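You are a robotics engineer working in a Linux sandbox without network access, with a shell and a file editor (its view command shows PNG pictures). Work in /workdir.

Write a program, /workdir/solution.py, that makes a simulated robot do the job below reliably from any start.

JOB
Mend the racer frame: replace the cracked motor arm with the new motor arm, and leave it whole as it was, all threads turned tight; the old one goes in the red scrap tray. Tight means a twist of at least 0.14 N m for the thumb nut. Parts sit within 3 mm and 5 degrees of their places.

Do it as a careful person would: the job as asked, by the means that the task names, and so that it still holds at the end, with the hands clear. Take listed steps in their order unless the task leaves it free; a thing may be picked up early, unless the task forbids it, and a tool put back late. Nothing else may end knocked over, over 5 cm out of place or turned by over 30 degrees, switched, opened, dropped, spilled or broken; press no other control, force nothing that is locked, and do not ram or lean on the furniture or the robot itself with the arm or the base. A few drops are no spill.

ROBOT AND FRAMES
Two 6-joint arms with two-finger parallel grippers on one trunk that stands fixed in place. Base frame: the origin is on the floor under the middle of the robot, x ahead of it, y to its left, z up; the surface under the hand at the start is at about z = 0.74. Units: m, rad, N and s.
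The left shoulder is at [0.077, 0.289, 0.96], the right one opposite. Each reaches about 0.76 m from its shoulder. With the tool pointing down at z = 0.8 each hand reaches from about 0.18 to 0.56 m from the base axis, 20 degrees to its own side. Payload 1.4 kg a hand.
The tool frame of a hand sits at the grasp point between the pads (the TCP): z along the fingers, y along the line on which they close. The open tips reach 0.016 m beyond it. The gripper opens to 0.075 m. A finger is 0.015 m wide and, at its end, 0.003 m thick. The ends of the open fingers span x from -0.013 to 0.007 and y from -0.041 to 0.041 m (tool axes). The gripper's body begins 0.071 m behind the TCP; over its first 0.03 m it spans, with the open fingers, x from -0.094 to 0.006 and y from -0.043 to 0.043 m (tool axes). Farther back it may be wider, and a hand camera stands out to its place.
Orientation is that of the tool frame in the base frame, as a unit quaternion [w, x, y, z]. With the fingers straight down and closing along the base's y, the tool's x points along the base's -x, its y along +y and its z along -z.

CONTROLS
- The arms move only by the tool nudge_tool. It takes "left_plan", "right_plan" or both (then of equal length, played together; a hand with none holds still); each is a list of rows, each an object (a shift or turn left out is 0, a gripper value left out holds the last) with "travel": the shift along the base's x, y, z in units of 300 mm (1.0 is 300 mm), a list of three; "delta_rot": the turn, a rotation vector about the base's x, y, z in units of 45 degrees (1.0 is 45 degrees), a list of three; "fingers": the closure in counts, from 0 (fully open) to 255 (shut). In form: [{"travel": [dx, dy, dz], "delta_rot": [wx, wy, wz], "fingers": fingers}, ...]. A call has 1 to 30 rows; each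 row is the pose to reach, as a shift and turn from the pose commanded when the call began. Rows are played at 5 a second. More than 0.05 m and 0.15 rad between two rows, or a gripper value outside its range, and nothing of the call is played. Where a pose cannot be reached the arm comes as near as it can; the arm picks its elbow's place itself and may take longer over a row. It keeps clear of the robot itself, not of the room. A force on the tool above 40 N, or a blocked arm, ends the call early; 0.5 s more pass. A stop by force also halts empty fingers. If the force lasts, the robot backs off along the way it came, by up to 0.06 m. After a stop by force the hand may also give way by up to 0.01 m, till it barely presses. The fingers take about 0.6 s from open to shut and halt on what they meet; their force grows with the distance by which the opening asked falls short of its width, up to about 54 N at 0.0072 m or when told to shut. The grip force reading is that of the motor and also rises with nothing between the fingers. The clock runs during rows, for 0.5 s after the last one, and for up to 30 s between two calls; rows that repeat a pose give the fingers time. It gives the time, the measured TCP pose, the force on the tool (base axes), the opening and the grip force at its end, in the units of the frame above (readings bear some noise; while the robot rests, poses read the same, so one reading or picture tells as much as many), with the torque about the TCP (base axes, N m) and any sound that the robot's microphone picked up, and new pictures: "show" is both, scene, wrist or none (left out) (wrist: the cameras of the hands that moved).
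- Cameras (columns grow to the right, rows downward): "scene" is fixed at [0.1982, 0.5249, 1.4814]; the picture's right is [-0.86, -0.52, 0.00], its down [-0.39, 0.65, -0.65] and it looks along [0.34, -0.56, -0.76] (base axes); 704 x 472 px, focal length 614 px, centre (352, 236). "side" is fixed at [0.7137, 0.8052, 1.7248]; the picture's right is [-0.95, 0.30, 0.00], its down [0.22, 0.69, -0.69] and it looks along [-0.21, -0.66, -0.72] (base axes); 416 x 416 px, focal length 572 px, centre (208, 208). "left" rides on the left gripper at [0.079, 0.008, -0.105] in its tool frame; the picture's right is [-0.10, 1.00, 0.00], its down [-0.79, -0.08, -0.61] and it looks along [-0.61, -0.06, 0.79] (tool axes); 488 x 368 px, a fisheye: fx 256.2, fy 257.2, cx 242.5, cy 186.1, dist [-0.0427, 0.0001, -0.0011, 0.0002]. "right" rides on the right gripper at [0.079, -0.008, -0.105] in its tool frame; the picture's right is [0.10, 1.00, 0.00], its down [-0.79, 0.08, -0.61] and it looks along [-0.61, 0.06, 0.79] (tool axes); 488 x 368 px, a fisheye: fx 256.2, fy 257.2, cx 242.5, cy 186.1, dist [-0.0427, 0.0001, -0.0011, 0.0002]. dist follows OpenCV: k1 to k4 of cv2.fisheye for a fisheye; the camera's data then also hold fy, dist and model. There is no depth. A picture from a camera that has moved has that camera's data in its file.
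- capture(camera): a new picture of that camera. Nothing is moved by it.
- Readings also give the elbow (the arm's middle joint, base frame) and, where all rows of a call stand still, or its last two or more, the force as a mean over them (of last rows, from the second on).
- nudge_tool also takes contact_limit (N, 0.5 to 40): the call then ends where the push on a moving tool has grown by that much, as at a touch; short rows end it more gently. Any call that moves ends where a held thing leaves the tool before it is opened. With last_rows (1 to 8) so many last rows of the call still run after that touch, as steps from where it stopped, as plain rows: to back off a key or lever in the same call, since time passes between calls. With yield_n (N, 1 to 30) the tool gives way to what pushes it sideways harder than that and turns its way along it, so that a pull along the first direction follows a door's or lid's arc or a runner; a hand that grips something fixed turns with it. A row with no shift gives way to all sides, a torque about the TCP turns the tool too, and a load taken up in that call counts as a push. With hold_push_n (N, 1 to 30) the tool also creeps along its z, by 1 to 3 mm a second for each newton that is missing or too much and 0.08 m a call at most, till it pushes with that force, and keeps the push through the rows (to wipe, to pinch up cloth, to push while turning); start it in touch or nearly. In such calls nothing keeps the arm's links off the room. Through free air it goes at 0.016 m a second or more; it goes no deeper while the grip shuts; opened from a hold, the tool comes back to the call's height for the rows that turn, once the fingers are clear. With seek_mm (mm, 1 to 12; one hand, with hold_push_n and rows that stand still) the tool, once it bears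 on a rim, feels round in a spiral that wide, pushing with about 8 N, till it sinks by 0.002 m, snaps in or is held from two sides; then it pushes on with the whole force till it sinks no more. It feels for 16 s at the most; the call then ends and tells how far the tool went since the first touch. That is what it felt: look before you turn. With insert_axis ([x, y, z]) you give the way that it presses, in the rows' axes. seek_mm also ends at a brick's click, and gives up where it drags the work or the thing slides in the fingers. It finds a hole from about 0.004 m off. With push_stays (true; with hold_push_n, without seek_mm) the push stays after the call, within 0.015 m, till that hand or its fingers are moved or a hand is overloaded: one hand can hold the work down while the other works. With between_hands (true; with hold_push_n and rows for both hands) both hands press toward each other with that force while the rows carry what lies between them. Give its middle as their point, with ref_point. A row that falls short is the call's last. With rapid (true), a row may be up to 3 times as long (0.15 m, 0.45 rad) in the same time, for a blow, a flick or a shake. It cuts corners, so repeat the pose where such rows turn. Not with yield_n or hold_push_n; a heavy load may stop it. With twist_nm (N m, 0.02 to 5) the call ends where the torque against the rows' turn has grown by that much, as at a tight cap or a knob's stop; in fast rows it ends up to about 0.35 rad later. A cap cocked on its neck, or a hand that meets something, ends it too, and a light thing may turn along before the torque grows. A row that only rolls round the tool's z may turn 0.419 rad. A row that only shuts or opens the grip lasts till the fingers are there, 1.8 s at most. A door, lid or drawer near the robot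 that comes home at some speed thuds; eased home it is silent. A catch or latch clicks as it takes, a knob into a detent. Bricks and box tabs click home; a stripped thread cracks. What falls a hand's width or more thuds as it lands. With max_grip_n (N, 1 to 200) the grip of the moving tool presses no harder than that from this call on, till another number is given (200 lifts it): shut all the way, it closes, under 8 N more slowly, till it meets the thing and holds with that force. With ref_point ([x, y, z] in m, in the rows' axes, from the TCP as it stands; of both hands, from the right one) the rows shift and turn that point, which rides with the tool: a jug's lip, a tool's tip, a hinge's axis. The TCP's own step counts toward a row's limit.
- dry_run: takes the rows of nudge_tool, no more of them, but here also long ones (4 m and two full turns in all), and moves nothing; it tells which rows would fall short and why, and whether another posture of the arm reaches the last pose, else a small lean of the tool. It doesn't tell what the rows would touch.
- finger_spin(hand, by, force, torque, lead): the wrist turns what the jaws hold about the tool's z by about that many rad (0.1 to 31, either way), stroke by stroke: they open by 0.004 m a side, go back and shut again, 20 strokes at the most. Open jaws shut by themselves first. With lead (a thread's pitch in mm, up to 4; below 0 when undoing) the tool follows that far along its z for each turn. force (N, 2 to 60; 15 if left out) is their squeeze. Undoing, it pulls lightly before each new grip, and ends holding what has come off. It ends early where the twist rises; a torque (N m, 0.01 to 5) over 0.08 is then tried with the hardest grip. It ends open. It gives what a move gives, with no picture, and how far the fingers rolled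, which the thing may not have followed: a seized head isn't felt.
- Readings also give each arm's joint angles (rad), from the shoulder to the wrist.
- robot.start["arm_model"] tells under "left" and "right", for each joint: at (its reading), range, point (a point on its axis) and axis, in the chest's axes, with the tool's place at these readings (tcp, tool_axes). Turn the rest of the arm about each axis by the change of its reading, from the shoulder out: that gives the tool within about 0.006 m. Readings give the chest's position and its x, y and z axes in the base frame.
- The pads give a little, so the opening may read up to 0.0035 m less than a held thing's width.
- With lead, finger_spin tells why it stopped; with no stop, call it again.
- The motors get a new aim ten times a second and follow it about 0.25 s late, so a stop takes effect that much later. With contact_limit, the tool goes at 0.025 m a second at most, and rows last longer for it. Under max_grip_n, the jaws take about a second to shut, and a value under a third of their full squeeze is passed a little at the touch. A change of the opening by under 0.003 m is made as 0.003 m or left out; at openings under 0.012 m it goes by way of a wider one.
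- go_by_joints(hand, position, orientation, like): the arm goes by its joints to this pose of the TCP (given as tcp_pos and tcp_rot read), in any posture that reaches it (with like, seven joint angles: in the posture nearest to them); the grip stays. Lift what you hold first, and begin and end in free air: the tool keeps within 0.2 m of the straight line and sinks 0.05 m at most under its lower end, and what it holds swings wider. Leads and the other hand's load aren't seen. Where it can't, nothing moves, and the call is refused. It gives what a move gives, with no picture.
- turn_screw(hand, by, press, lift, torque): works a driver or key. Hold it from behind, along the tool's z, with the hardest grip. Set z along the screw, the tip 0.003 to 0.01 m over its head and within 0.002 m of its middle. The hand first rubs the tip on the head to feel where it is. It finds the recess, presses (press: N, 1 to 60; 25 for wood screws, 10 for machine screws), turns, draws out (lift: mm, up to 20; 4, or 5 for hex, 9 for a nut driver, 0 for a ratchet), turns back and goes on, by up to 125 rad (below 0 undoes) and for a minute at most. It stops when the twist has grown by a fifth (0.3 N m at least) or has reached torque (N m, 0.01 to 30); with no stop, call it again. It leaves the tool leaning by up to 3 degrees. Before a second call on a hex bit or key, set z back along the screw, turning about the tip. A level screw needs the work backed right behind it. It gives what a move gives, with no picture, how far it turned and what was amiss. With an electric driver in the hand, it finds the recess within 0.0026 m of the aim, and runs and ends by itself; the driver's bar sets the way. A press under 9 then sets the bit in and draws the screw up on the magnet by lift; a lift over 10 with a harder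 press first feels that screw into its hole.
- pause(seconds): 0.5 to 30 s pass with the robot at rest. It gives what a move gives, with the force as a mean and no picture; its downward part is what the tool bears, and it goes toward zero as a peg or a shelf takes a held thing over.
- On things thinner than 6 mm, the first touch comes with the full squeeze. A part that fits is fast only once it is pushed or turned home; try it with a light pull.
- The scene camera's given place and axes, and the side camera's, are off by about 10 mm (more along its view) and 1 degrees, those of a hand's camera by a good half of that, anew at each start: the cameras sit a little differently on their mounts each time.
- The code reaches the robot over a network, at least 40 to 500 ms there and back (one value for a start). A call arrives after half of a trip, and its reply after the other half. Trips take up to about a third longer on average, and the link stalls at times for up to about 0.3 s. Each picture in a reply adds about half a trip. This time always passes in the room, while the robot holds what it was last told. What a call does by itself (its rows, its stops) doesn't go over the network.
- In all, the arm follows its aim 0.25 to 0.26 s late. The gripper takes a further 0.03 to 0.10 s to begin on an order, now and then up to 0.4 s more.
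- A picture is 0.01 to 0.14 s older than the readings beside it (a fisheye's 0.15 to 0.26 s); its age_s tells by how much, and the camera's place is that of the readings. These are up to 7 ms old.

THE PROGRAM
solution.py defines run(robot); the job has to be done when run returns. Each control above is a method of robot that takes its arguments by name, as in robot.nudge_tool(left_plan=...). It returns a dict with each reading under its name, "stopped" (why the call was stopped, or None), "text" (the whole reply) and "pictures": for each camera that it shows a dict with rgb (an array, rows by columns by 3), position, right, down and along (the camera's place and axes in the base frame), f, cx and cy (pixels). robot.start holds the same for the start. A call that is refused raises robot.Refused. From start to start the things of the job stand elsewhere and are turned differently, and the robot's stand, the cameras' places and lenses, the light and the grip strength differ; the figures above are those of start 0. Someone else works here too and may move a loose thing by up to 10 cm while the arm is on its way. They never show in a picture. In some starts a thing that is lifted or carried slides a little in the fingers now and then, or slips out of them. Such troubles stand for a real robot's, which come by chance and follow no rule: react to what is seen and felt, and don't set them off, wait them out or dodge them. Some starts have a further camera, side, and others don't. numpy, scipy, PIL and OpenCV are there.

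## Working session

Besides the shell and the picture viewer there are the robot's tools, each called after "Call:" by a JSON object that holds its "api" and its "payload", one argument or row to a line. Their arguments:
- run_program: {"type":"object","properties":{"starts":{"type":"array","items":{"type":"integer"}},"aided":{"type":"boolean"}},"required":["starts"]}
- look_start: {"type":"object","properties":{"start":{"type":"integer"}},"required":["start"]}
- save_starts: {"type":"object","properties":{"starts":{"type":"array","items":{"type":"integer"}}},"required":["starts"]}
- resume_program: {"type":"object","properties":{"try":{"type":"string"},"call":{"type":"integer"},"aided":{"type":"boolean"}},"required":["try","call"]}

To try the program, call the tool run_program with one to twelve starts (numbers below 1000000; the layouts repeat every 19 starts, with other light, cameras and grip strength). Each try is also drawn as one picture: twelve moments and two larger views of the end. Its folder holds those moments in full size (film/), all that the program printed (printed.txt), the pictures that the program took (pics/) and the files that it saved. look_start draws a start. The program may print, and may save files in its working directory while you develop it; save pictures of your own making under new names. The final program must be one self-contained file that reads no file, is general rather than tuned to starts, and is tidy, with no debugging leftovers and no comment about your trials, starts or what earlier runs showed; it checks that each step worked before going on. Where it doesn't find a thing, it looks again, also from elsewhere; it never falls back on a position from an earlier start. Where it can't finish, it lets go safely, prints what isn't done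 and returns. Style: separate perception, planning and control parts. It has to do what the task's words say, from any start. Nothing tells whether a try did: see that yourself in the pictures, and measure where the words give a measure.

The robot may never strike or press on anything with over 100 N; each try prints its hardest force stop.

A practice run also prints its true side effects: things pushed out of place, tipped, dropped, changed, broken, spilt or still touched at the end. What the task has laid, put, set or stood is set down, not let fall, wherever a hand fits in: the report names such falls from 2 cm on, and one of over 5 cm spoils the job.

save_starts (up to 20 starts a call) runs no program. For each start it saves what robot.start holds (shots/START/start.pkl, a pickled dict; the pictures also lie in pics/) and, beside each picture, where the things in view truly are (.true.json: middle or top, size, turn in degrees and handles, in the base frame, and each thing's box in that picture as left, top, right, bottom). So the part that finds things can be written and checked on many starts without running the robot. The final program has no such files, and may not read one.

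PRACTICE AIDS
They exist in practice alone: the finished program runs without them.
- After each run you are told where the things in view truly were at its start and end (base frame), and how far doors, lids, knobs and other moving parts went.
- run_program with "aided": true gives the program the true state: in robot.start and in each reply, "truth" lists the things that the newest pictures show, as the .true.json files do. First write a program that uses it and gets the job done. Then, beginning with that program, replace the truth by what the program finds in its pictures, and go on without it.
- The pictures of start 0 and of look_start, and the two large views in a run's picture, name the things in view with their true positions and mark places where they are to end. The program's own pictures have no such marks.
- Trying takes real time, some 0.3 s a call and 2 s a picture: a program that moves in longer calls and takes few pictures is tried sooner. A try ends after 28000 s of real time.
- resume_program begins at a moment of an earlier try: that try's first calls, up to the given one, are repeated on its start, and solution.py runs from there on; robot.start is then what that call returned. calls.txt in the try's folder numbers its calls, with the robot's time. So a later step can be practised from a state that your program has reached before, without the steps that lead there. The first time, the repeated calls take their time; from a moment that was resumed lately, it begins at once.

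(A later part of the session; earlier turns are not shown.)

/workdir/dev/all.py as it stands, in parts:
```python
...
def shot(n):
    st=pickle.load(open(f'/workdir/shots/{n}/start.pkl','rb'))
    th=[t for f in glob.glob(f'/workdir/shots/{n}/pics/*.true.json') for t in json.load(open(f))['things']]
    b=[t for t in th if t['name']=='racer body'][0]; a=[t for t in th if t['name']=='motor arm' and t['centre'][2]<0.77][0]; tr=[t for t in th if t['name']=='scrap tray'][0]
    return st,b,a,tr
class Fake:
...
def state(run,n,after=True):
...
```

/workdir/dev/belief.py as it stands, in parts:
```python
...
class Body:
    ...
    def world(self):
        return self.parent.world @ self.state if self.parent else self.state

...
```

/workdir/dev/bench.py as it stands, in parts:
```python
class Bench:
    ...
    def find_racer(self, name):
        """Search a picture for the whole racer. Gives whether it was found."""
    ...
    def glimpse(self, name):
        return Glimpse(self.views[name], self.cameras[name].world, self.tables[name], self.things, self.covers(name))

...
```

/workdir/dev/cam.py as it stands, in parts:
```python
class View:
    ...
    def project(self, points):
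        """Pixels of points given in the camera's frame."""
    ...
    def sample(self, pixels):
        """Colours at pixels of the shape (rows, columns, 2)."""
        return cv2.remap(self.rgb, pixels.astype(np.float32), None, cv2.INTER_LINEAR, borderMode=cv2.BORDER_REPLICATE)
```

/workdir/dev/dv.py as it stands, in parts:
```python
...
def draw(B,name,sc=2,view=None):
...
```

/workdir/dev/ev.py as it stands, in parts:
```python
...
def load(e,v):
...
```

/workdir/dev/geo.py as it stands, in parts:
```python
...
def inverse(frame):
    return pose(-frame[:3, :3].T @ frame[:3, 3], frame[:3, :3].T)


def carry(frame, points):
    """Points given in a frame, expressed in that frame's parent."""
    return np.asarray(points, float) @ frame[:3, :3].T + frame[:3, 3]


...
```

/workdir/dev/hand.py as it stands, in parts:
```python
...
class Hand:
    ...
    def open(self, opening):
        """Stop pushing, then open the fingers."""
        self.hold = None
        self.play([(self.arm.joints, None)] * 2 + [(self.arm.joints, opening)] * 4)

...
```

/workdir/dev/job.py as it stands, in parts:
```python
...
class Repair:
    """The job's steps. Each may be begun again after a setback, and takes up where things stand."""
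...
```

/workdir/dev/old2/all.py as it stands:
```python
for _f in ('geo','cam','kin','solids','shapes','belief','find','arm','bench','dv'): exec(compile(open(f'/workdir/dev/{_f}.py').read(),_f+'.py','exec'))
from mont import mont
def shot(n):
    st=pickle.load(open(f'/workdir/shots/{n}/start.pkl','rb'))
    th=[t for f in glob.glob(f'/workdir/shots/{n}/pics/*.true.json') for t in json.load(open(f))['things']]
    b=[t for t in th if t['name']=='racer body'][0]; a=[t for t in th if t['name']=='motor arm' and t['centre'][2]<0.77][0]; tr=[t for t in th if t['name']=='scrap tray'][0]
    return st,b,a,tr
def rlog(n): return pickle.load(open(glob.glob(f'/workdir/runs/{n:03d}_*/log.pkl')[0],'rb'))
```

```bash
cd /workdir/runs; for d in 024_*; do echo == $d; cat $d/printed.txt; done; cat ../dev/all.py ../dev/sv.py ../dev/ed.py
```

```text
== 024_start138
ok motor [63..72] [-34 139  17] t0 -> true [497 287  17] y8 t0 err [-0.9  1.6  0.5] cpu 25
  [83] fetch: the thumb nut was not where it was expected
  [92] fetch: the fingers did not get around the thumb nut
ok thumb [112..121] [ 36 138   8] t0 -> true [567 286   8] y-89 t0 err [2.  0.2 0. ] cpu 10
  [148] recover: the motor arm cannot be reached
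  [157] recover: the motor arm cannot be reached
  [166] recover: the motor arm cannot be reached
  [175] recover: the motor arm cannot be reached
FAIL motor [137..175] [-21 -64  30] t92 -> true [510  83  30] y-28 t92 err [ 0.7 -4.1 -0.7] cpu 123
== 024_start139
ok thumb [59..86] [43 71 14] t0 -> true [502 251   8] y117 t0 err [-9.1  0.4  0. ] cpu 19
ok motor [100..109] [-165  166   17] t0 -> true [306 263  17] y101 t0 err [-13.    1.7   0.5] cpu 26
  [257] recover: the thumb nut was not where it was expected
ok thumb [120..276] [19 -9 57] t0 -> true [455 250   8] y122 t0 err [-9.8  2.6  0. ] cpu 177
== 024_start140
  [77] recover: the fingers did not get around the motor arm
  [90] recover: the fingers did not get around the motor arm
ok motor [62..122] [ 33 -41  40] t0 [31 58 40] t0 [-67  55  40] t0 [-55 109  26] t92 -> true [412 186  17] y-175 t0 err [13.9  1.   0.5] cpu 140
ok thumb [132..141] [-124   80    8] t0 [36  4 41] t0 -> true [422 127   8] y-89 t0 err [14.1 -1.   0. ] cpu 11
ok motor [153..180] [32 54 40] t0 [-106  -17   41] t26 -> true [443 206  17] y-179 t0 err [13.9  1.   0.5] cpu 38
== 024_start141
ok thumb [74..83] [-12 166   8] t0 -> true [528 216   8] y-90 t0 err [11.8  3.2  0. ] cpu 9
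ok motor [99..108] [-137  110   17] t0 -> true [404 160  17] y-120 t0 err [7.8 3.3 0.5] cpu 27
  [149] recover: the thumb nut does not come down
  [218] recover: row 1 steps farther than a row can; nothing moved
  [277] recover: row 1 steps farther than a row can; nothing moved
  [300] recover: the thumb nut cannot be reached
FAIL thumb [124..300] [-155    4    8] t180 -> true [316 -40  10] y-52 t54 err [-168.  -105.9    3.6] cpu 242
== 024_start142
  [50] nut: the thumb nut does not come down
ok motor [69..93] [-162  -39   34] t18 -> true [475 360  17] y0 t0 err [9.7 0.6 0.5] cpu 35
  [149] recover: row 1 steps farther than a row can; nothing moved
  [193] recover: row 1 steps farther than a row can; nothing moved
  [231] recover: row 1 steps farther than a row can; nothing moved
  [275] recover: row 1 steps farther than a row can; nothing moved
FAIL thumb [103..275] [ 39 118   8] t0 -> true [580 346   8] y-91 t0 err [-43.1 -31.2  61.9] cpu 277
== 024_start143
ok thumb [60..69] [-82 158   8] t0 -> true [408 213   8] y-98 t0 err [9.  9.6 0. ] cpu 9
ok motor [80..110] [-19  77  26] t92 -> true [487 224  17] y82 t0 err [10.   8.5  0.5] cpu 62
  [136] recover: the fingers did not get around the thumb nut
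ok thumb [122..151] [-86 -36  14] t0 -> true [330 -13   8] y-128 t0 err [7.  2.5 0. ] cpu 22
for _f in ('geo','cam','kin','solids','shapes','belief','fit','find','lying','arm','bench','plan','hand','skills','job','dv'): exec(compile(open(f'/workdir/dev/{_f}.py').read(),_f+'.py','exec'))
from mont import mont
def shot(n):
    st=pickle.load(open(f'/workdir/shots/{n}/start.pkl','rb'))
    th=[t for f in glob.glob(f'/workdir/shots/{n}/pics/*.true.json') for t in json.load(open(f))['things']]
    b=[t for t in th if t['name']=='racer body'][0]; a=[t for t in th if t['name']=='motor arm' and t['centre'][2]<0.77][0]; tr=[t for t in th if t['name']=='scrap tray'][0]
    return st,b,a,tr
class Fake:
    Refused=Exception
    def __init__(s,start): s.start=start
_reps={}
def state(run,n,after=True):
    d=glob.glob(f'/workdir/runs/{run}*')[0]
    if d not in _reps:
        f=d+'/start.pkl'
        if not os.path.exists(f): f=pickle.load(open(sorted(glob.glob(d+'/step*.pkl'))[0],'rb'))['start']
        _reps[d]=Repair(Fake(pickle.load(open(f,'rb'))))
    rep=_reps[d]; b,a,name,t,reaches,P,truth=pickle.load(open(d+'/snaps/%04d.pkl'%n,'rb'))
    unsnap(rep,a if after else b); P['rgb']=cv2.imdecode(P['rgb'],1); B=rep.bench; B.views[name]=View(P)
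    return rep,B,name,(None if t is None else B.belief.nodes[t]),reaches,truth
exec(open('/workdir/dev/all.py').read())
ims=[]
for n in sys.argv[2:]:
    rep,B,name,*_=state(sys.argv[1],abs(int(n)),int(n)>0); im=draw(B,name,2 if len(sys.argv)<5 else 1); cv2.putText(im,n,(5,20),0,0.7,(255,255,255),2); ims.append(im)
c=2 if len(ims) in (2,4) else 3
while len(ims)%c and len(ims)>1: ims.append(ims[0]*0)
cv2.imwrite('/workdir/v/s.png',np.vstack([np.hstack(ims[i:i+c]) for i in range(0,len(ims),c)]))
def sub(f,a,b,n=1):
    s=open(f).read(); assert s.count(a)>=1,(f,a); assert n==0 or s.count(a)==1,(f,a,'not unique'); open(f,'w').write(s.replace(a,b))
def redef(f,name,new,indent='    '):
    """replace a def (with decorators kept) by new text"""
    import re
    L=open(f).read().split('\n'); i=[k for k,l in enumerate(L) if l.startswith(indent+'def '+name+'(')]; assert len(i)==1,(f,name,i); i=i[0]; j=i+1
    while j<len(L) and (not L[j].strip() or L[j].startswith(indent+' ')): j+=1
    while not L[j-1].strip(): j-=1
    L[i:j]=new.strip('\n').split('\n') if new.strip() else []
    if not new.strip() and not L[i].strip(): del L[i]
    open(f,'w').write('\n'.join(L))
```

```bash
cd /workdir/runs; sed -n '/\[4[0-9]\] -- set_down/,/SETBACK/p' 024_start142/dbg.txt | head -20; grep -n "parking" 024_start142/dbg.txt; grep -n -E "hunt|adopt|SETBACK|DROPPED|any_hold" 024_start142/dbg.txt | head -80
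```

```text
[47] -- set_down
[48] ok  tip [490.3 302.6  88.   -0.6] w20.8 F[-2.  -0.6  0.4] n0 34/38 !n0 34/38 racer 782/944 (crk 53/58 n1 54/75 plate 105/156) held [  2.  105.5  83.4 -90.2   0.2] | thumb true [481 304  88] y-97 t1 err [ 9.9 -1.5  3.4]
[49] ok  tip [490.5 302.8  15.1  -0.4] w20.8 F[-2.3 -0.4  2.3] n0 55/57 !n0 55/57 racer 460/597 (crk 5/10 plate 92/117) held [  1.6 105.7  10.5 -89.8   0.3] | thumb true [480 303  17] y-97 t1 err [11.  -0.3  1.5]
[50] ok  tip [490.6 302.7  14.8  -0.4] w20.8 F[-2.6  0.1  9.1] n0 54/57 !n0 54/57 racer 495/602 (crk 7/10 plate 90/117) held [  1.7 105.3  10.3 -89.8   0.3] | thumb true [480 303  17] y-97 t1 err [11.2 -0.4  1.3]
[50] SETBACK the thumb nut does not come down
77:    parking [492.  300.    0.  -89.6   0. ]
86:    parking [336.  132.    0.  -89.6   0. ]
141:    parking [420. 360.   0.   0.   0.]
82:[50] SETBACK the thumb nut does not come down
106:[71] ==== DROPPED motor arm [-162  -39   34] t18
114:[74]   hunt [333. 160.] 0.28 0.75 [370 135  20] t17; 0.46 [361 128  12] t128;
121:[77]   hunt [370. 135.] 0.2 0.71 [370 134  19] t18;
124:    adopt [273.7 189.6  38.2 -30.5  18.2]   | motor true [328 158  34] y-30 t18 err [ 8.1 -3.4 -0.1]
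128:    any_hold ('left', -31, 10, 0)
159:[105] ==== DROPPED thumb nut [ 39 118   8] t0
167:[108]   hunt [536. 314.] 0.28 0.56 [541 314   8] t11;
174:[111]   hunt [541. 314.] 0.2 0.17 [550 312   9] t51;
181:[114]   hunt [550. 310.] 0.28 0.18 [590 345  10] t147; 0.17 [490 286  15] t94; 0.16 [482 204  34] t21;
188:[117]   hunt [590. 345.] 0.2 0.15 [591 345   8] t8;
195:[120]   hunt [490. 286.] 0.2 0.12 [488 287  11] t167;
202:[123]   hunt [482. 204.] 0.2 0.22 [483 197  37] t124; 0.20 [504 194  34] t66; 0.13 [491 200  49] t56;
209:[126]   hunt [400. 310.] 0.28 0.32 [480 196  36] t117; 0.22 [388 208  10] t71; 0.15 [484 287   9] t180;
216:[129]   hunt [388. 208.] 0.2 0.10 [393 179  14] t86; 0.10 [392 193  13] t57; 0.09 [405 198  13] t90;
223:[132]   hunt [550. 470.] 0.28 0.14 [589 349   8] t57; 0.14 [471 366  16] t130; 0.06 [632 409  11] t50;
230:[135]   hunt [550. 150.] 0.28 0.22 [529  24  38] t58; 0.21 [482 198  49] t85; 0.21 [481 202  37] t120;
237:[138]   hunt [529.  24.] 0.2 0.29 [552   6   9] t45; 0.14 [527  -2  36] t47; 0.14 [549  20   9] t64;
244:[141]   hunt [482. 198.] 0.2 0.22 [482 201  37] t123; 0.21 [488 197  47] t47;
251:[144]   hunt [400. 470.] 0.28 0.10 [441 361  14] t97; 0.06 [512 382  12] t87; 0.03 [473 366  11] t51;
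258:[147]   hunt [400. 150.] 0.28 0.25 [479 200  37] t127;
263:[149] SETBACK row 1 steps farther than a row can; nothing moved
271:[152]   hunt [537. 315.] 0.28 0.20 [590 345  10] t145; 0.16 [482 204  34] t23; 0.15 [499 204  34] t32;
278:[155]   hunt [590. 345.] 0.2 0.15 [591 345   8] t5;
285:[158]   hunt [482. 204.] 0.2 0.22 [483 197  37] t123; 0.19 [506 197  34] t53;
292:[161]   hunt [499. 204.] 0.2 0.19 [491 198  47] t50; 0.18 [479 201  35] t86;
299:[164]   hunt [550. 310.] 0.28 0.19 [590 345   9] t147; 0.17 [490 287  16] t79; 0.16 [482 204  34] t24;
306:[167]   hunt [490. 287.] 0.2 0.15 [488 282  15] t112;
313:[170]   hunt [400. 310.] 0.28 0.22 [481 203  34] t29; 0.20 [388 207  10] t71; 0.15 [491 285  12] t68;
320:[173]   hunt [388. 207.] 0.2 0.10 [393 176  15] t87; 0.09 [403 215  14] t97; 0.08 [402 203  14] t101;
327:[176]   hunt [550. 470.] 0.28 0.22 [588 347   8] t5; 0.14 [470 366  15] t132; 0.13 [643 422  12] t77;
334:[179]   hunt [550. 150.] 0.28 0.23 [480 200  35] t97; 0.17 [492 199  52] t73; 0.11 [536  29  31] t119;
341:[182]   hunt [492. 199.] 0.2 0.20 [483 201  37] t125; 0.19 [488 200  49] t100;
348:[185]   hunt [400. 470.] 0.28 0.08 [473 367   9] t88; 0.08 [444 363  10] t102; 0.06 [458 383   9] t74;
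355:[188]   hunt [400. 150.] 0.28 0.24 [479 200  36] t130; 0.15 [431 141  17] t79; 0.07 [406 195  12] t158;
362:[191]   hunt [431. 141.] 0.2 0.12 [431 140  18] t82; 0.08 [424 153  13] t88;
367:[193] SETBACK row 1 steps farther than a row can; nothing moved
375:[196]   hunt [537. 315.] 0.28 0.19 [590 346  10] t144; 0.17 [489 286  16] t96; 0.14 [482 202  34] t24;
382:[199]   hunt [590. 346.] 0.2 0.16 [591 344   8] t9;
389:[202]   hunt [489. 286.] 0.2 0.13 [488 288  15] t113;
396:[205]   hunt [550. 310.] 0.28 0.19 [590 346   9] t147; 0.17 [489 286  15] t97; 0.16 [483 204  34] t24;
403:[208]   hunt [483. 204.] 0.2 0.22 [493 198  47] t46; 0.21 [483 197  37] t125; 0.18 [506 195  34] t55;
410:[211]   hunt [400. 310.] 0.28 0.21 [481 200  35] t32; 0.17 [492 285  13] t77;
417:[214]   hunt [550. 470.] 0.28 0.21 [587 347   7] t4; 0.12 [475 361  14] t114; 0.09 [635 408  11] t137;
424:[217]   hunt [550. 150.] 0.28 0.20 [482 201  37] t120; 0.18 [487 199  52] t72;
431:[220]   hunt [487. 199.] 0.2 0.21 [483 201  37] t123; 0.21 [493 197  47] t47;
438:[223]   hunt [400. 470.] 0.28 0.08 [448 361  13] t49; 0.06 [474 367   9] t82;
445:[226]   hunt [400. 150.] 0.28 0.24 [480 200  36] t130; 0.19 [402 200  14] t103;
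452:[229]   hunt [402. 200.] 0.2 0.13 [391 219  13] t96; 0.11 [395 180  13] t72; 0.08 [413 179  12] t58;
457:[231] SETBACK row 1 steps farther than a row can; nothing moved
465:[234]   hunt [537. 315.] 0.28 0.17 [590 346  10] t146; 0.15 [475 360  15] t107; 0.15 [492 284  13] t89;
472:[237]   hunt [590. 346.] 0.2 0.14 [591 345   8] t7;
479:[240]   hunt [475. 360.] 0.2 0.16 [473 354   9] t64; 0.10 [450 358  11] t87; 0.09 [469 366  14] t88;
486:[243]   hunt [492. 284.] 0.2 0.13 [488 283  13] t154;
493:[246]   hunt [550. 310.] 0.28 0.18 [590 345  10] t147; 0.18 [489 286  16] t95; 0.17 [530 244  18] t123;
500:[249]   hunt [530. 244.] 0.2 0.12 [520 258  17] t113; 0.10 [551 262  23] t58; 0.07 [539 250  18] t120;
507:[252]   hunt [400. 310.] 0.28 0.19 [388 208  10] t71; 0.19 [481 202  34] t29; 0.17 [492 285  12] t72;
514:[255]   hunt [388. 208.] 0.2 0.11 [392 177  15] t87; 0.08 [400 215  12] t86; 0.06 [412 184  17] t85;
521:[258]   hunt [481. 202.] 0.2 0.22 [483 196  37] t123; 0.22 [504 193  34] t66;
528:[261]   hunt [550. 470.] 0.28 0.14 [471 366  15] t131; 0.13 [589 347   8] t55; 0.07 [636 409  11] t111;
535:[264]   hunt [550. 150.] 0.28 0.33 [531  23  36] t55; 0.22 [482 199  35] t89;
542:[267]   hunt [531.  23.] 0.2 0.28 [552  -5   9] t45; 0.24 [527  11  35] t43; 0.11 [548  24   9] t61;
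549:[270]   hunt [400. 470.] 0.28 0.09 [448 360  13] t48; 0.04 [489 361  14] t122; 0.04 [466 383   9] t72;
556:[273]   hunt [400. 150.] 0.28 0.25 [480 200  36] t131; 0.14 [398 203  17] t118;
561:[275] SETBACK row 1 steps farther than a row can; nothing moved
```

```bash
cd /workdir/dev; python3 sv.py 024_start142 48 50 106 107 108 109 110 111 116
```

```text
(no output)
```

View /workdir/v/s.png

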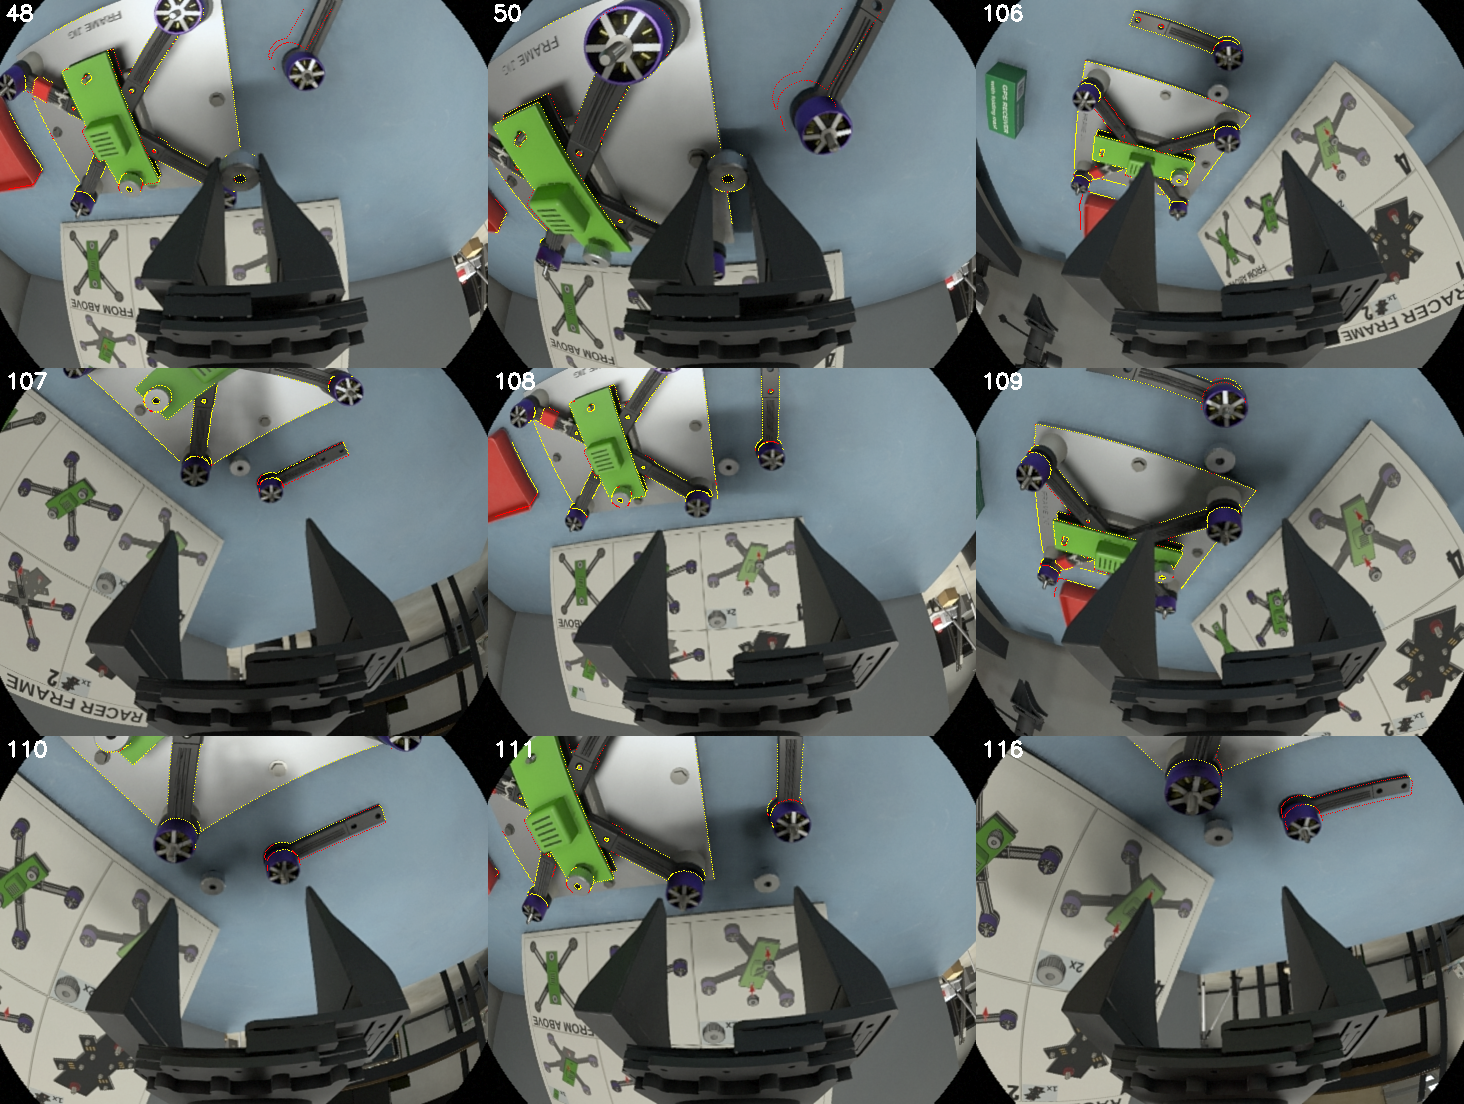

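```bash
cd /workdir/dev; cat > t70.py <<'E'
exec(open('/workdir/dev/all.py').read())
run=sys.argv[1]; ns=[int(a) for a in sys.argv[2:]]
ims=[];ims2=[]
for n in ns:
    rep,B,name,*_=state(run,n,True); g=B.glimpse(name); im=draw(B,name,1); cv2.putText(im,str(n),(5,20),0,0.7,(255,255,255),2); ims.append(im)
    s=np.clip(np.linalg.norm(g.grain[1],axis=-1)*300,0,255).astype(np.uint8); ims2.append(np.dstack([s]*3))
cv2.imwrite('/workdir/v/s.png',np.vstack([np.hstack(ims),np.hstack(ims2)]))
E
python3 t70.py 024_start142 115 116 117; cat cam.py find.py
```

```text
class View:
    """One picture with its lens and the camera pose that the robot reports for it."""

    def __init__(self, picture):
        self.rgb = np.asarray(picture["rgb"], np.float32)
        self.focal = np.array([picture["f"], picture.get("fy", picture["f"])], float)
        self.fisheye = picture.get("model") == "fisheye"
        self.centre = np.array([picture["cx"], picture["cy"]], float) - (0.0 if self.fisheye else 0.5)
        self.dist = np.asarray(picture["dist"], float) if self.fisheye else np.zeros(4)
        axes = np.column_stack([picture["right"], picture["down"], picture["along"]])
        self.reported = pose(picture["position"], Rotation.from_matrix(axes).as_matrix())

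    def _bent(self, angle):
        square = angle * angle
        k = self.dist
        return angle * (1 + square * (k[0] + square * (k[1] + square * (k[2] + square * k[3]))))

    def project(self, points):
        """Pixels of points given in the camera's frame."""
        off_axis = np.hypot(points[..., 0], points[..., 1]) + 1e-12
        if self.fisheye:
            radius = self._bent(np.arctan2(off_axis, points[..., 2]))
        else:
            radius = off_axis / np.maximum(points[..., 2], 1e-6)
        return points[..., :2] * (radius / off_axis)[..., None] * self.focal + self.centre

    def rays(self, pixels):
        """Unit directions of pixels in the camera's frame."""
        plane = (np.asarray(pixels, float) - self.centre) / self.focal
        radius = np.linalg.norm(plane, axis=-1) + 1e-12
        angle = radius.copy() if self.fisheye else np.arctan(radius)
        for _ in range(6 if self.fisheye else 0):
            angle = np.minimum(angle + radius - self._bent(angle), 1.6)
        return np.concatenate([plane * (np.sin(angle) / radius)[..., None], np.cos(angle)[..., None]], -1)

    def shows(self, pixels, margin=4):
        height, width = self.rgb.shape[:2]
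        inside = (pixels >= margin).all(-1) & (pixels[..., 0] < width - margin) & (pixels[..., 1] < height - margin)
        if self.fisheye:
            inside &= np.linalg.norm((pixels - self.centre) / self.focal, axis=-1) < 0.96
        return inside

    def sample(self, pixels):
        """Colours at pixels of the shape (rows, columns, 2)."""
        return cv2.remap(self.rgb, pixels.astype(np.float32), None, cv2.INTER_LINEAR, borderMode=cv2.BORDER_REPLICATE)


CELL = 3 * MM
WORK_AREA = np.array([[0.12, -0.48], [0.72, 0.63]])


def table_look(view, camera):
    """The table's look in a picture: the commonest bright hue over the work area."""
    spots = np.stack(np.meshgrid(*(np.linspace(low, high, 60) for low, high in WORK_AREA.T), TABLE_HEIGHT), -1)
    pixels = view.project(carry(inverse(camera), spots[:, :, 0]))
    looks = look_of(view.sample(pixels))[view.shows(pixels)]
    looks = looks[(looks[:, 0] > 4.1) & (np.abs(looks[:, 1] - 0.3) < 0.35) & (np.abs(looks[:, 2]) < 0.2)]
    if len(looks) < 30:
        return np.array(LOOKS["table"])
    crowd = (np.abs(looks[:, 1] - looks[:, 1, None]) < 0.04).sum(1)
    return np.median(looks[np.abs(looks[:, 1] - looks[crowd.argmax(), 1]) < 0.07], axis=0)


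class Overhead:
    """A picture seen as from above: how much each spot of the work area looks like each kind of surface."""

    def __init__(self, view, camera, table, covers=()):
        self.view, self.back = view, inverse(camera)
        shade, blue, green = np.moveaxis(look_of(cv2.GaussianBlur(view.rgb, (0, 0), 0.8)) - table, -1, 0)
        plain = ramp(np.abs(green), 0.25, 0.13)
        red = ramp(blue, -0.6, -0.85) * ramp(green, -0.15, -0.3)
        leaf, teal = ramp(green, 0.2, 0.35) * ramp(blue, -0.3, -0.45), ramp(green, 0.25, 0.4) * ramp(blue, -0.45, -0.3)
        wide = np.ones((5, 5))
        self.kinds = {
            "table": plain * ramp(np.abs(blue), 0.17, 0.1) * ramp(shade, -1.2, -0.8),
            "grey": plain * np.maximum(ramp(blue, -0.08, -0.16) * ramp(blue, -0.6, -0.45), ramp(shade, -0.5, -0.9)),
            "black": cv2.dilate(ramp(shade - cv2.blur(shade, (11, 11)), -0.1, -0.35), wide),
            "purple": cv2.blur(cv2.dilate(ramp(green, -0.15, -0.3) * ramp(blue, -0.1, 0.05), wide), (3, 3)),
            "green": leaf, "not green": 1 - leaf, "red": red, "not red": 1 - red, "teal": teal, "not teal": 1 - teal}
        self.clear = np.ones(shade.shape, np.float32)
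        if covers:
            self.clear = cv2.erode(np.isinf(self.render(covers, 4)[0]).astype(np.float32), np.ones((9, 9)))

    def render(self, bodies, step):
        """Depth and material of the bodies at each pixel, worked out at every so many."""
        size = self.view.rgb.shape[1::-1]
        coarse = np.stack(np.meshgrid(*(np.arange(step // 2, side, step) for side in size)), -1)
        hits = first_hits([body.shape for body in bodies], [self.back @ body.world for body in bodies], self.view.rays(coarse.reshape(-1, 2)))
        return [cv2.resize(hit.reshape(coarse.shape[:2]).astype(np.float32), size, interpolation=cv2.INTER_NEAREST) for hit in hits]

    def layer(self, kind, xs, ys, height, unseen):
        spots = np.stack(np.meshgrid(xs, ys, TABLE_HEIGHT + height, indexing="ij"), -1)[:, :, 0]
        pixels = self.view.project(carry(self.back, spots)).astype(np.float32)
        seen = self.view.shows(pixels) * cv2.remap(self.clear, pixels, None, cv2.INTER_LINEAR)
        return (seen * cv2.remap(self.kinds[kind], pixels, None, cv2.INTER_LINEAR) + (1 - seen) * unseen).astype(np.float32)

    def locate(self, marks, area, yaws, allowed=lambda spots, yaw: True):
        """The pose on the table at which a thing's marks fit best, and how well they do, from 0 to 1."""
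        border = math.ceil(max(math.hypot(x, y) for spots in marks.values() for x, y, _ in spots) * MM / CELL)
        xs, ys = (np.arange(low - border * CELL, high + border * CELL, CELL) for low, high in np.transpose(area))
        layers = {(kind, z): self.layer(kind, xs, ys, z * MM, 0.45)
                  for kind, spots in marks.items() for z in {spot[2] for spot in spots}}
        xs, ys = xs[border:-border], ys[border:-border]
        grid = np.stack(np.meshgrid(xs, ys, indexing="ij"), -1)
        best = 0.0, flat_pose(xs[0], ys[0], TABLE_HEIGHT)
        for yaw in yaws:
            score = np.ones(grid.shape[:2], np.float32) * allowed(grid, yaw)
            for kind, spots in marks.items():
                cells = border + np.round(carry(flat_pose(0, 0, 0, yaw), spots) * MM / CELL).astype(int)
                score *= sum(layers[kind, spot[2]][i:i + len(xs), j:j + len(ys)] for spot, (i, j, _) in zip(spots, cells)) / len(spots)
            score = cv2.blur(score, (3, 3)) / 2 + score / 2
            i, j = np.unravel_index(score.argmax(), score.shape)
            if score[i, j] > best[0]:
                best = float(score[i, j]), flat_pose(xs[i], ys[j], TABLE_HEIGHT, yaw)
        return best
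```

View /workdir/v/s.png

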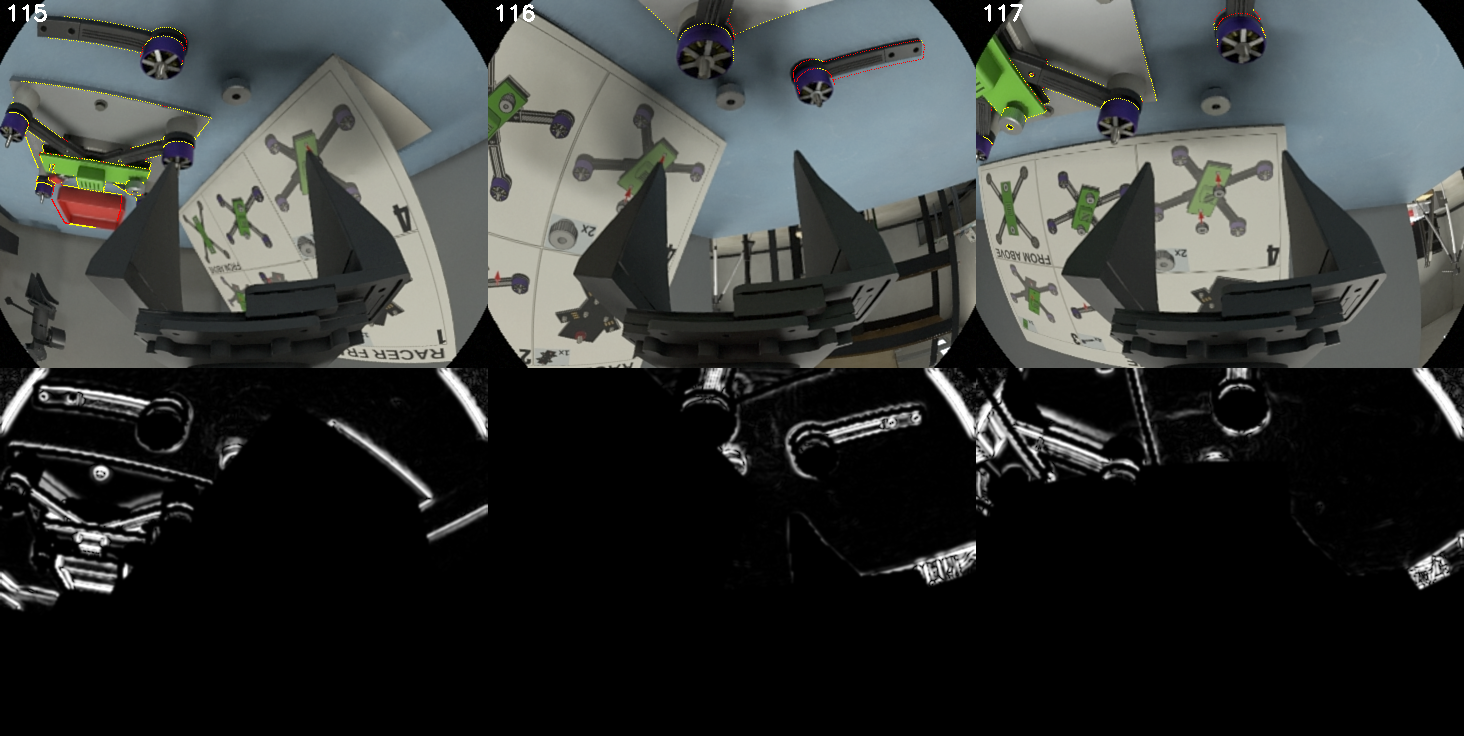

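```bash
cd /workdir/dev; ls ../shots | tr '\n' ' '; cat > t71.py <<'E'
exec(open('/workdir/dev/all.py').read())
ims=[]
for n in range(0,19):
    st,b,a,tr=shot(n); rep=Repair(Fake(st)); B=rep.bench
    B.find_racer('scene'); 
    j=B.jig.world[:3,3]; xs=j[0]+np.arange(-0.12,0.25,0.002); ys=j[1]+np.arange(-0.33,0.33,0.002)
    v=B.views['scene']; spots=np.stack(np.meshgrid(xs,ys,0.74,indexing='ij'),-1)[:,:,0]
    im=v.sample(v.project(carry(inverse(B.cameras['scene'].world),spots)))[:,:,::-1].clip(0,255).astype(np.uint8).copy()
    cv2.rectangle(im,(int((330-222)/2),int((120+114)/2)),(int((330+205)/2),200),(0,0,255),1); cv2.putText(im,str(n),(3,15),0,0.5,(0,255,255),1)
    ims.append(im)
    print(n,[ (t['name'],t['centre'],t.get('size'),t.get('yaw')) for f in glob.glob(f'/workdir/shots/{n}/pics/*scene.true.json') for t in json.load(open(f))['things'] if 'leaf' in t['name'] or 'card' in t['name'] or 'guide' in t['name']], j.round(3))
ims.append(ims[0]*0)
cv2.imwrite('/workdir/v/s.png',np.vstack([np.hstack(ims[i:i+4]) for i in range(0,20,4)]))
E
python3 t71.py
```

```text
0 1 10 11 12 13 14 15 16 17 18 2 3 4 5 6 7 8 9 0 [] [0.5 0.  0.7]
1 [] [0.5 0.1 0.7]
2 [] [0.5 0.1 0.7]
3 [] [0.5 0.2 0.7]
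4 [] [0.5 0.2 0.7]
5 [] [0.5 0.1 0.7]
6 [] [0.5 0.1 0.7]
7 [] [0.5 0.  0.7]
8 [] [0.5 0.1 0.7]
9 [] [0.5 0.2 0.7]
10 [] [0.5 0.1 0.7]
11 [] [0.5 0.1 0.7]
12 [] [0.5 0.1 0.7]
13 [] [0.5 0.1 0.7]
14 [('leaflet', [0.694, 0.191, 0.873], [0.42, 0.193, 0.265], -89.0)] [0.5 0.2 0.7]
15 [] [0.5 0.1 0.7]
16 [] [0.5 0.  0.7]
17 [] [0.5 0.1 0.7]
18 [] [0.5 0.  0.7]
```

View /workdir/v/s.png

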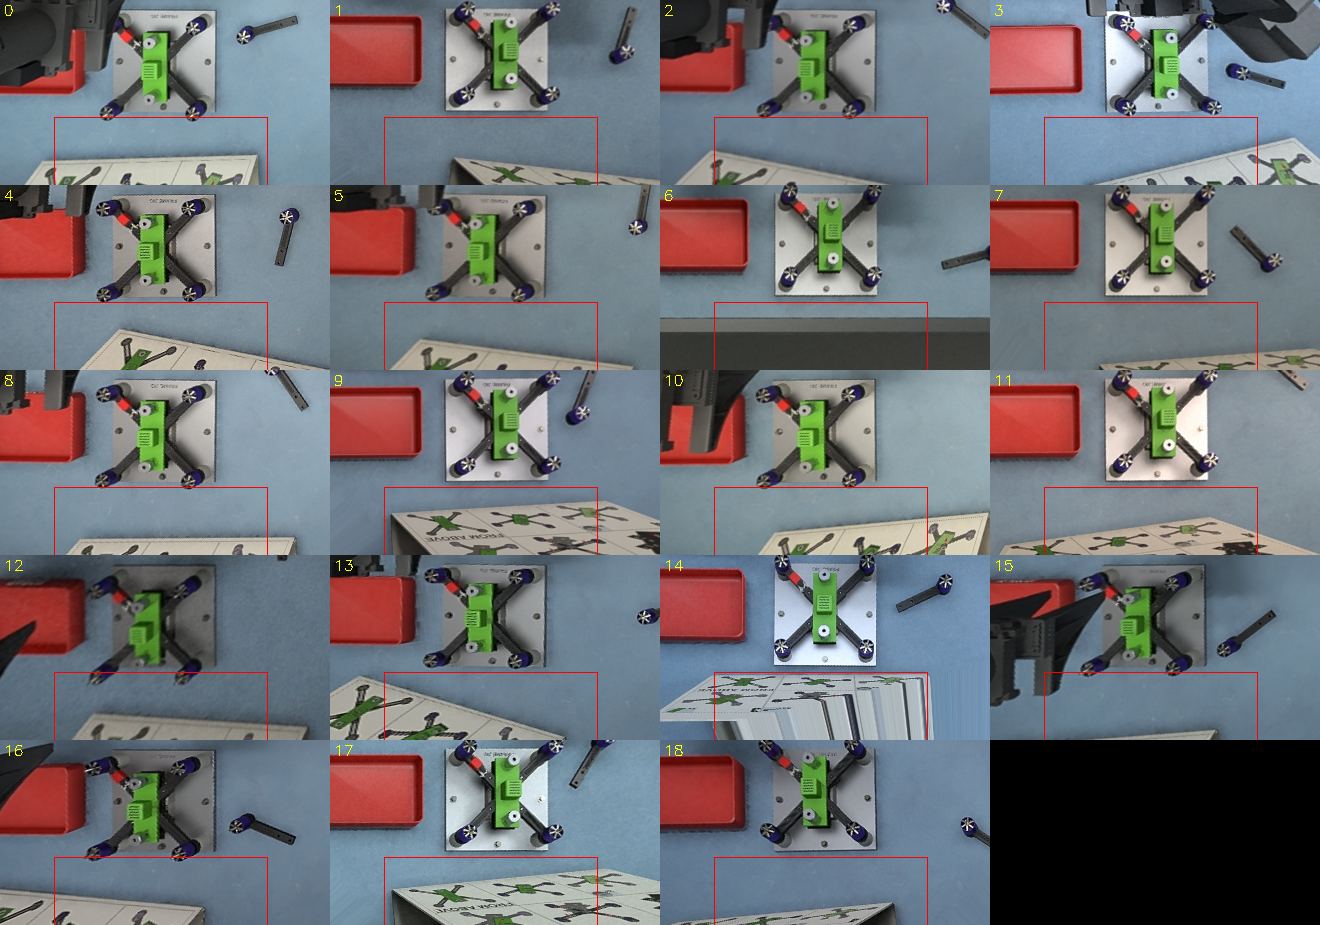

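```bash
cd /workdir/runs; grep -n -E "hunt|adopt|SETBACK|DROPPED|any_hold|parking" 024_start141/dbg.txt | sed -n '8,200p' | cut -c1-170; sed -n '/\[14[0-9]\] -- set_down/,/SETBACK/p' 024_start141/dbg.txt | cut -c1-250| head -20
```

```text
158:[107]   hunt [391. 127.] 0.2 0.98 [391 127  16] t1;
161:    adopt [ 446.6  223.4    0.  -120.     0. ]   | motor true [404 160  17] y-120 t0 err [7.8 3.3 0.5]
179:[126] ==== DROPPED thumb nut [-155    4    8] t180
187:[129]   hunt [463.  56.] 0.28 0.67 [393  55   6] t177;
194:[132]   hunt [393.  55.] 0.2 0.58 [393  55   6] t177;
197:    adopt [392.5  55.3  15.3   2.7 176.8]   | thumb true [385  54   8] y-88 t180 err [ 7.9  1.2 -0.7]
200:    any_hold ('right', 90, 40, 104)
214:    parking [ 399.     8.    14.2 -146.4  104. ]
219:[149] SETBACK the thumb nut does not come down
223:    parking [ 316.6  -38.    14.2 -116.4  104. ]
237:[159]   hunt [316. -34.] 0.28 0.26 [318 -39  11] t46;
244:[162]   hunt [318. -39.] 0.2 0.28 [318 -39  11] t49;
251:[166]   hunt [250. -10.] 0.28 0.33 [315 -38  12] t147;
258:[169]   hunt [400. -10.] 0.28 0.27 [319 -39  10] t51;
265:[173]   hunt [ 250. -170.] 0.28 0.15 [ 147 -188   14] t114; 0.13 [ 147 -158   13] t116; 0.05 [ 168 -133   14] t134;
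274:[176]   hunt [ 147. -188.] 0.2 0.29 [ 151 -210    9] t98; 0.28 [ 151 -156    9] t98; 0.26 [ 151 -189   10] t97;
281:[179]   hunt [ 400. -170.] 0.28 0.24 [ 468 -114   35] t91; 0.23 [ 488 -114   16] t66; 0.22 [ 468 -129   37] t45;
288:[182]   hunt [ 468. -114.] 0.2 0.17 [ 484 -110   12] t63; 0.15 [ 480 -121   33] t56; 0.15 [ 486 -128   12] t60;
295:[185]   hunt [ 488. -114.] 0.2 0.19 [ 484 -111   16] t54; 0.16 [ 469 -120   35] t73; 0.09 [ 514 -118   17] t143;
302:[189]   hunt [250. 150.] 0.28 0.15 [149 114  11] t111; 0.11 [147 203   9] t66; 0.10 [156  59  11] t130;
311:[192]   hunt [149. 114.] 0.2 0.14 [152  83  10] t104; 0.06 [149 116   9] t45; 0.06 [151 139  10] t139;
318:[195]   hunt [400. 150.] 0.28 0.18 [305 106  14] t93; 0.17 [530  54  34] t29; 0.08 [512  55  31] t59;
325:[198]   hunt [305. 106.] 0.2 0.09 [304 114   9] t90; 0.04 [288 114  10] t103;
332:[201]   hunt [530.  54.] 0.2 0.15 [530  48  36] t132;
339:[204]   hunt [550. -10.] 0.28 0.15 [530  54  34] t31; 0.14 [489  96  18] t79; 0.12 [549 -84  34] t33;
346:[208]   hunt [ 550. -170.] 0.28 0.29 [ 498 -112   16] t40; 0.29 [ 551 -113   16] t40; 0.27 [ 484 -111   14] t58;
353:[211]   hunt [ 551. -113.] 0.2 0.17 [ 578 -103   17] t95; 0.17 [ 580 -122   20] t95; 0.15 [ 518 -106   14] t83;
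360:[215]   hunt [550. 150.] 0.28 0.24 [529  45  36] t112; 0.20 [533  57  34] t24; 0.15 [535 137  15] t96;
365:[218] SETBACK row 1 steps farther than a row can; nothing moved
373:[221]   hunt [316. -34.] 0.28 0.25 [318 -40   8] t54;
380:[224]   hunt [318. -40.] 0.2 0.18 [318 -40  11] t51;
387:[228]   hunt [250. -10.] 0.28 0.33 [317 -39   9] t155;
394:[231]   hunt [400. -10.] 0.28 0.27 [319 -40  10] t50; 0.12 [ 491 -114   18] t138;
401:[235]   hunt [ 250. -170.] 0.28 0.07 [ 144 -205   12] t161; 0.06 [ 166 -147   13] t109; 0.05 [ 145 -155   14] t139;
408:[238]   hunt [ 400. -170.] 0.28 0.22 [ 471 -119   38] t108; 0.21 [ 487 -114   16] t69; 0.04 [ 496 -129   16] t146;
415:[241]   hunt [ 471. -119.] 0.2 0.19 [ 484 -109   12] t57; 0.18 [ 471 -103   38] t79; 0.15 [ 472 -119   35] t71;
422:[244]   hunt [ 487. -114.] 0.2 0.20 [ 475 -121   35] t74; 0.18 [ 487 -109   16] t70;
429:[248]   hunt [250. 150.] 0.28 0.13 [158 102  12] t85; 0.06 [171 132  14] t120; 0.06 [168  86  10] t47;
436:[251]   hunt [400. 150.] 0.28 0.19 [305 105  13] t93; 0.13 [397 154  12] t108; 0.08 [513  55  30] t53;
443:[254]   hunt [305. 105.] 0.2 0.07 [305 114   8] t10;
450:[257]   hunt [550. -10.] 0.28 0.17 [487  97  18] t78; 0.14 [569 -83  36] t91; 0.12 [549 -84  34] t30;
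457:[260]   hunt [487.  97.] 0.2 0.10 [460  70  14] t74; 0.07 [486 104  16] t82; 0.07 [499  83  20] t34;
464:[264]   hunt [ 550. -170.] 0.28 0.27 [ 484 -119   26] t59; 0.25 [ 485 -111   12] t58; 0.22 [ 522 -111   15] t27;
471:[267]   hunt [ 522. -111.] 0.2 0.21 [ 495 -113   17] t101; 0.15 [ 517 -112   16] t25;
478:[271]   hunt [550. 150.] 0.28 0.23 [530  47  36] t114; 0.13 [545  56  34] t29;
485:[274]   hunt [530.  47.] 0.2 0.18 [530  50  36] t129;
490:[277] SETBACK row 1 steps farther than a row can; nothing moved
498:[280]   hunt [316. -34.] 0.28 0.22 [317 -40  10] t39;
505:[283]   hunt [317. -40.] 0.2 0.21 [318 -40  11] t50;
512:[287]   hunt [250. -10.] 0.28 0.34 [317 -39   9] t150; 0.06 [146  61  12] t20; 0.01 [175  34  10] t48;
519:[290]   hunt [400. -10.] 0.28 0.25 [319 -40  10] t48; 0.14 [298  44  14] t97;
526:[294]   hunt [ 250. -170.] 0.28 0.20 [ 146 -179   13] t116; 0.07 [ 143 -210   13] t30; 0.06 [ 166 -147   13] t69;
535:[297]   hunt [ 146. -179.] 0.2 0.34 [ 149 -146   13] t98; 0.20 [ 148 -160   14] t106;
539:    adopt [ 140.1 -145.8   14.7   93.3   98.4]   | thumb true [316 -40  10] y-52 t54 err [-168.  -105.9    3.6]
542:    any_hold None
543:[300] SETBACK the thumb nut cannot be reached
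[145] -- set_down
[147] ok  tip [396.6  22.8  91.8 -58.6] w20.7 F[-1.5 -1.2  0.7] n0 36/47 !n0 0/32 racer 663/692 (plate 75/76) held [-136.   -34.    96.8 -146.2  106.3] | thumb true [390  22  96] y128 t110 err [ 7.4 -0.  -1.4]
[148] ok  tip [394.9  16.5  42.6 -59.6] w20.7 F[-3.4 -2.2  8.9] n0 39/47 !n0 0/33 racer 740/824 (n1 37/39 plate 82/105) held [-137.7  -40.9   47.1 -147.   103. ] | thumb true [389  16  48] y126 t106 err [ 6.8 -0.4 -2.7]
[149] ok  tip [395.3  16.1  45.9 -60. ] w20.7 F[-6.6 -5.7 15.2] n0 38/46 !n0 0/32 racer 777/832 (n1 49/51 plate 91/102) held [-137.3  -41.7   50.3 -147.1  101.3] | thumb true [390  15  51] y125 t104 err [ 6.3  0.1 -2.3]
[149] SETBACK the thumb nut does not come down
```

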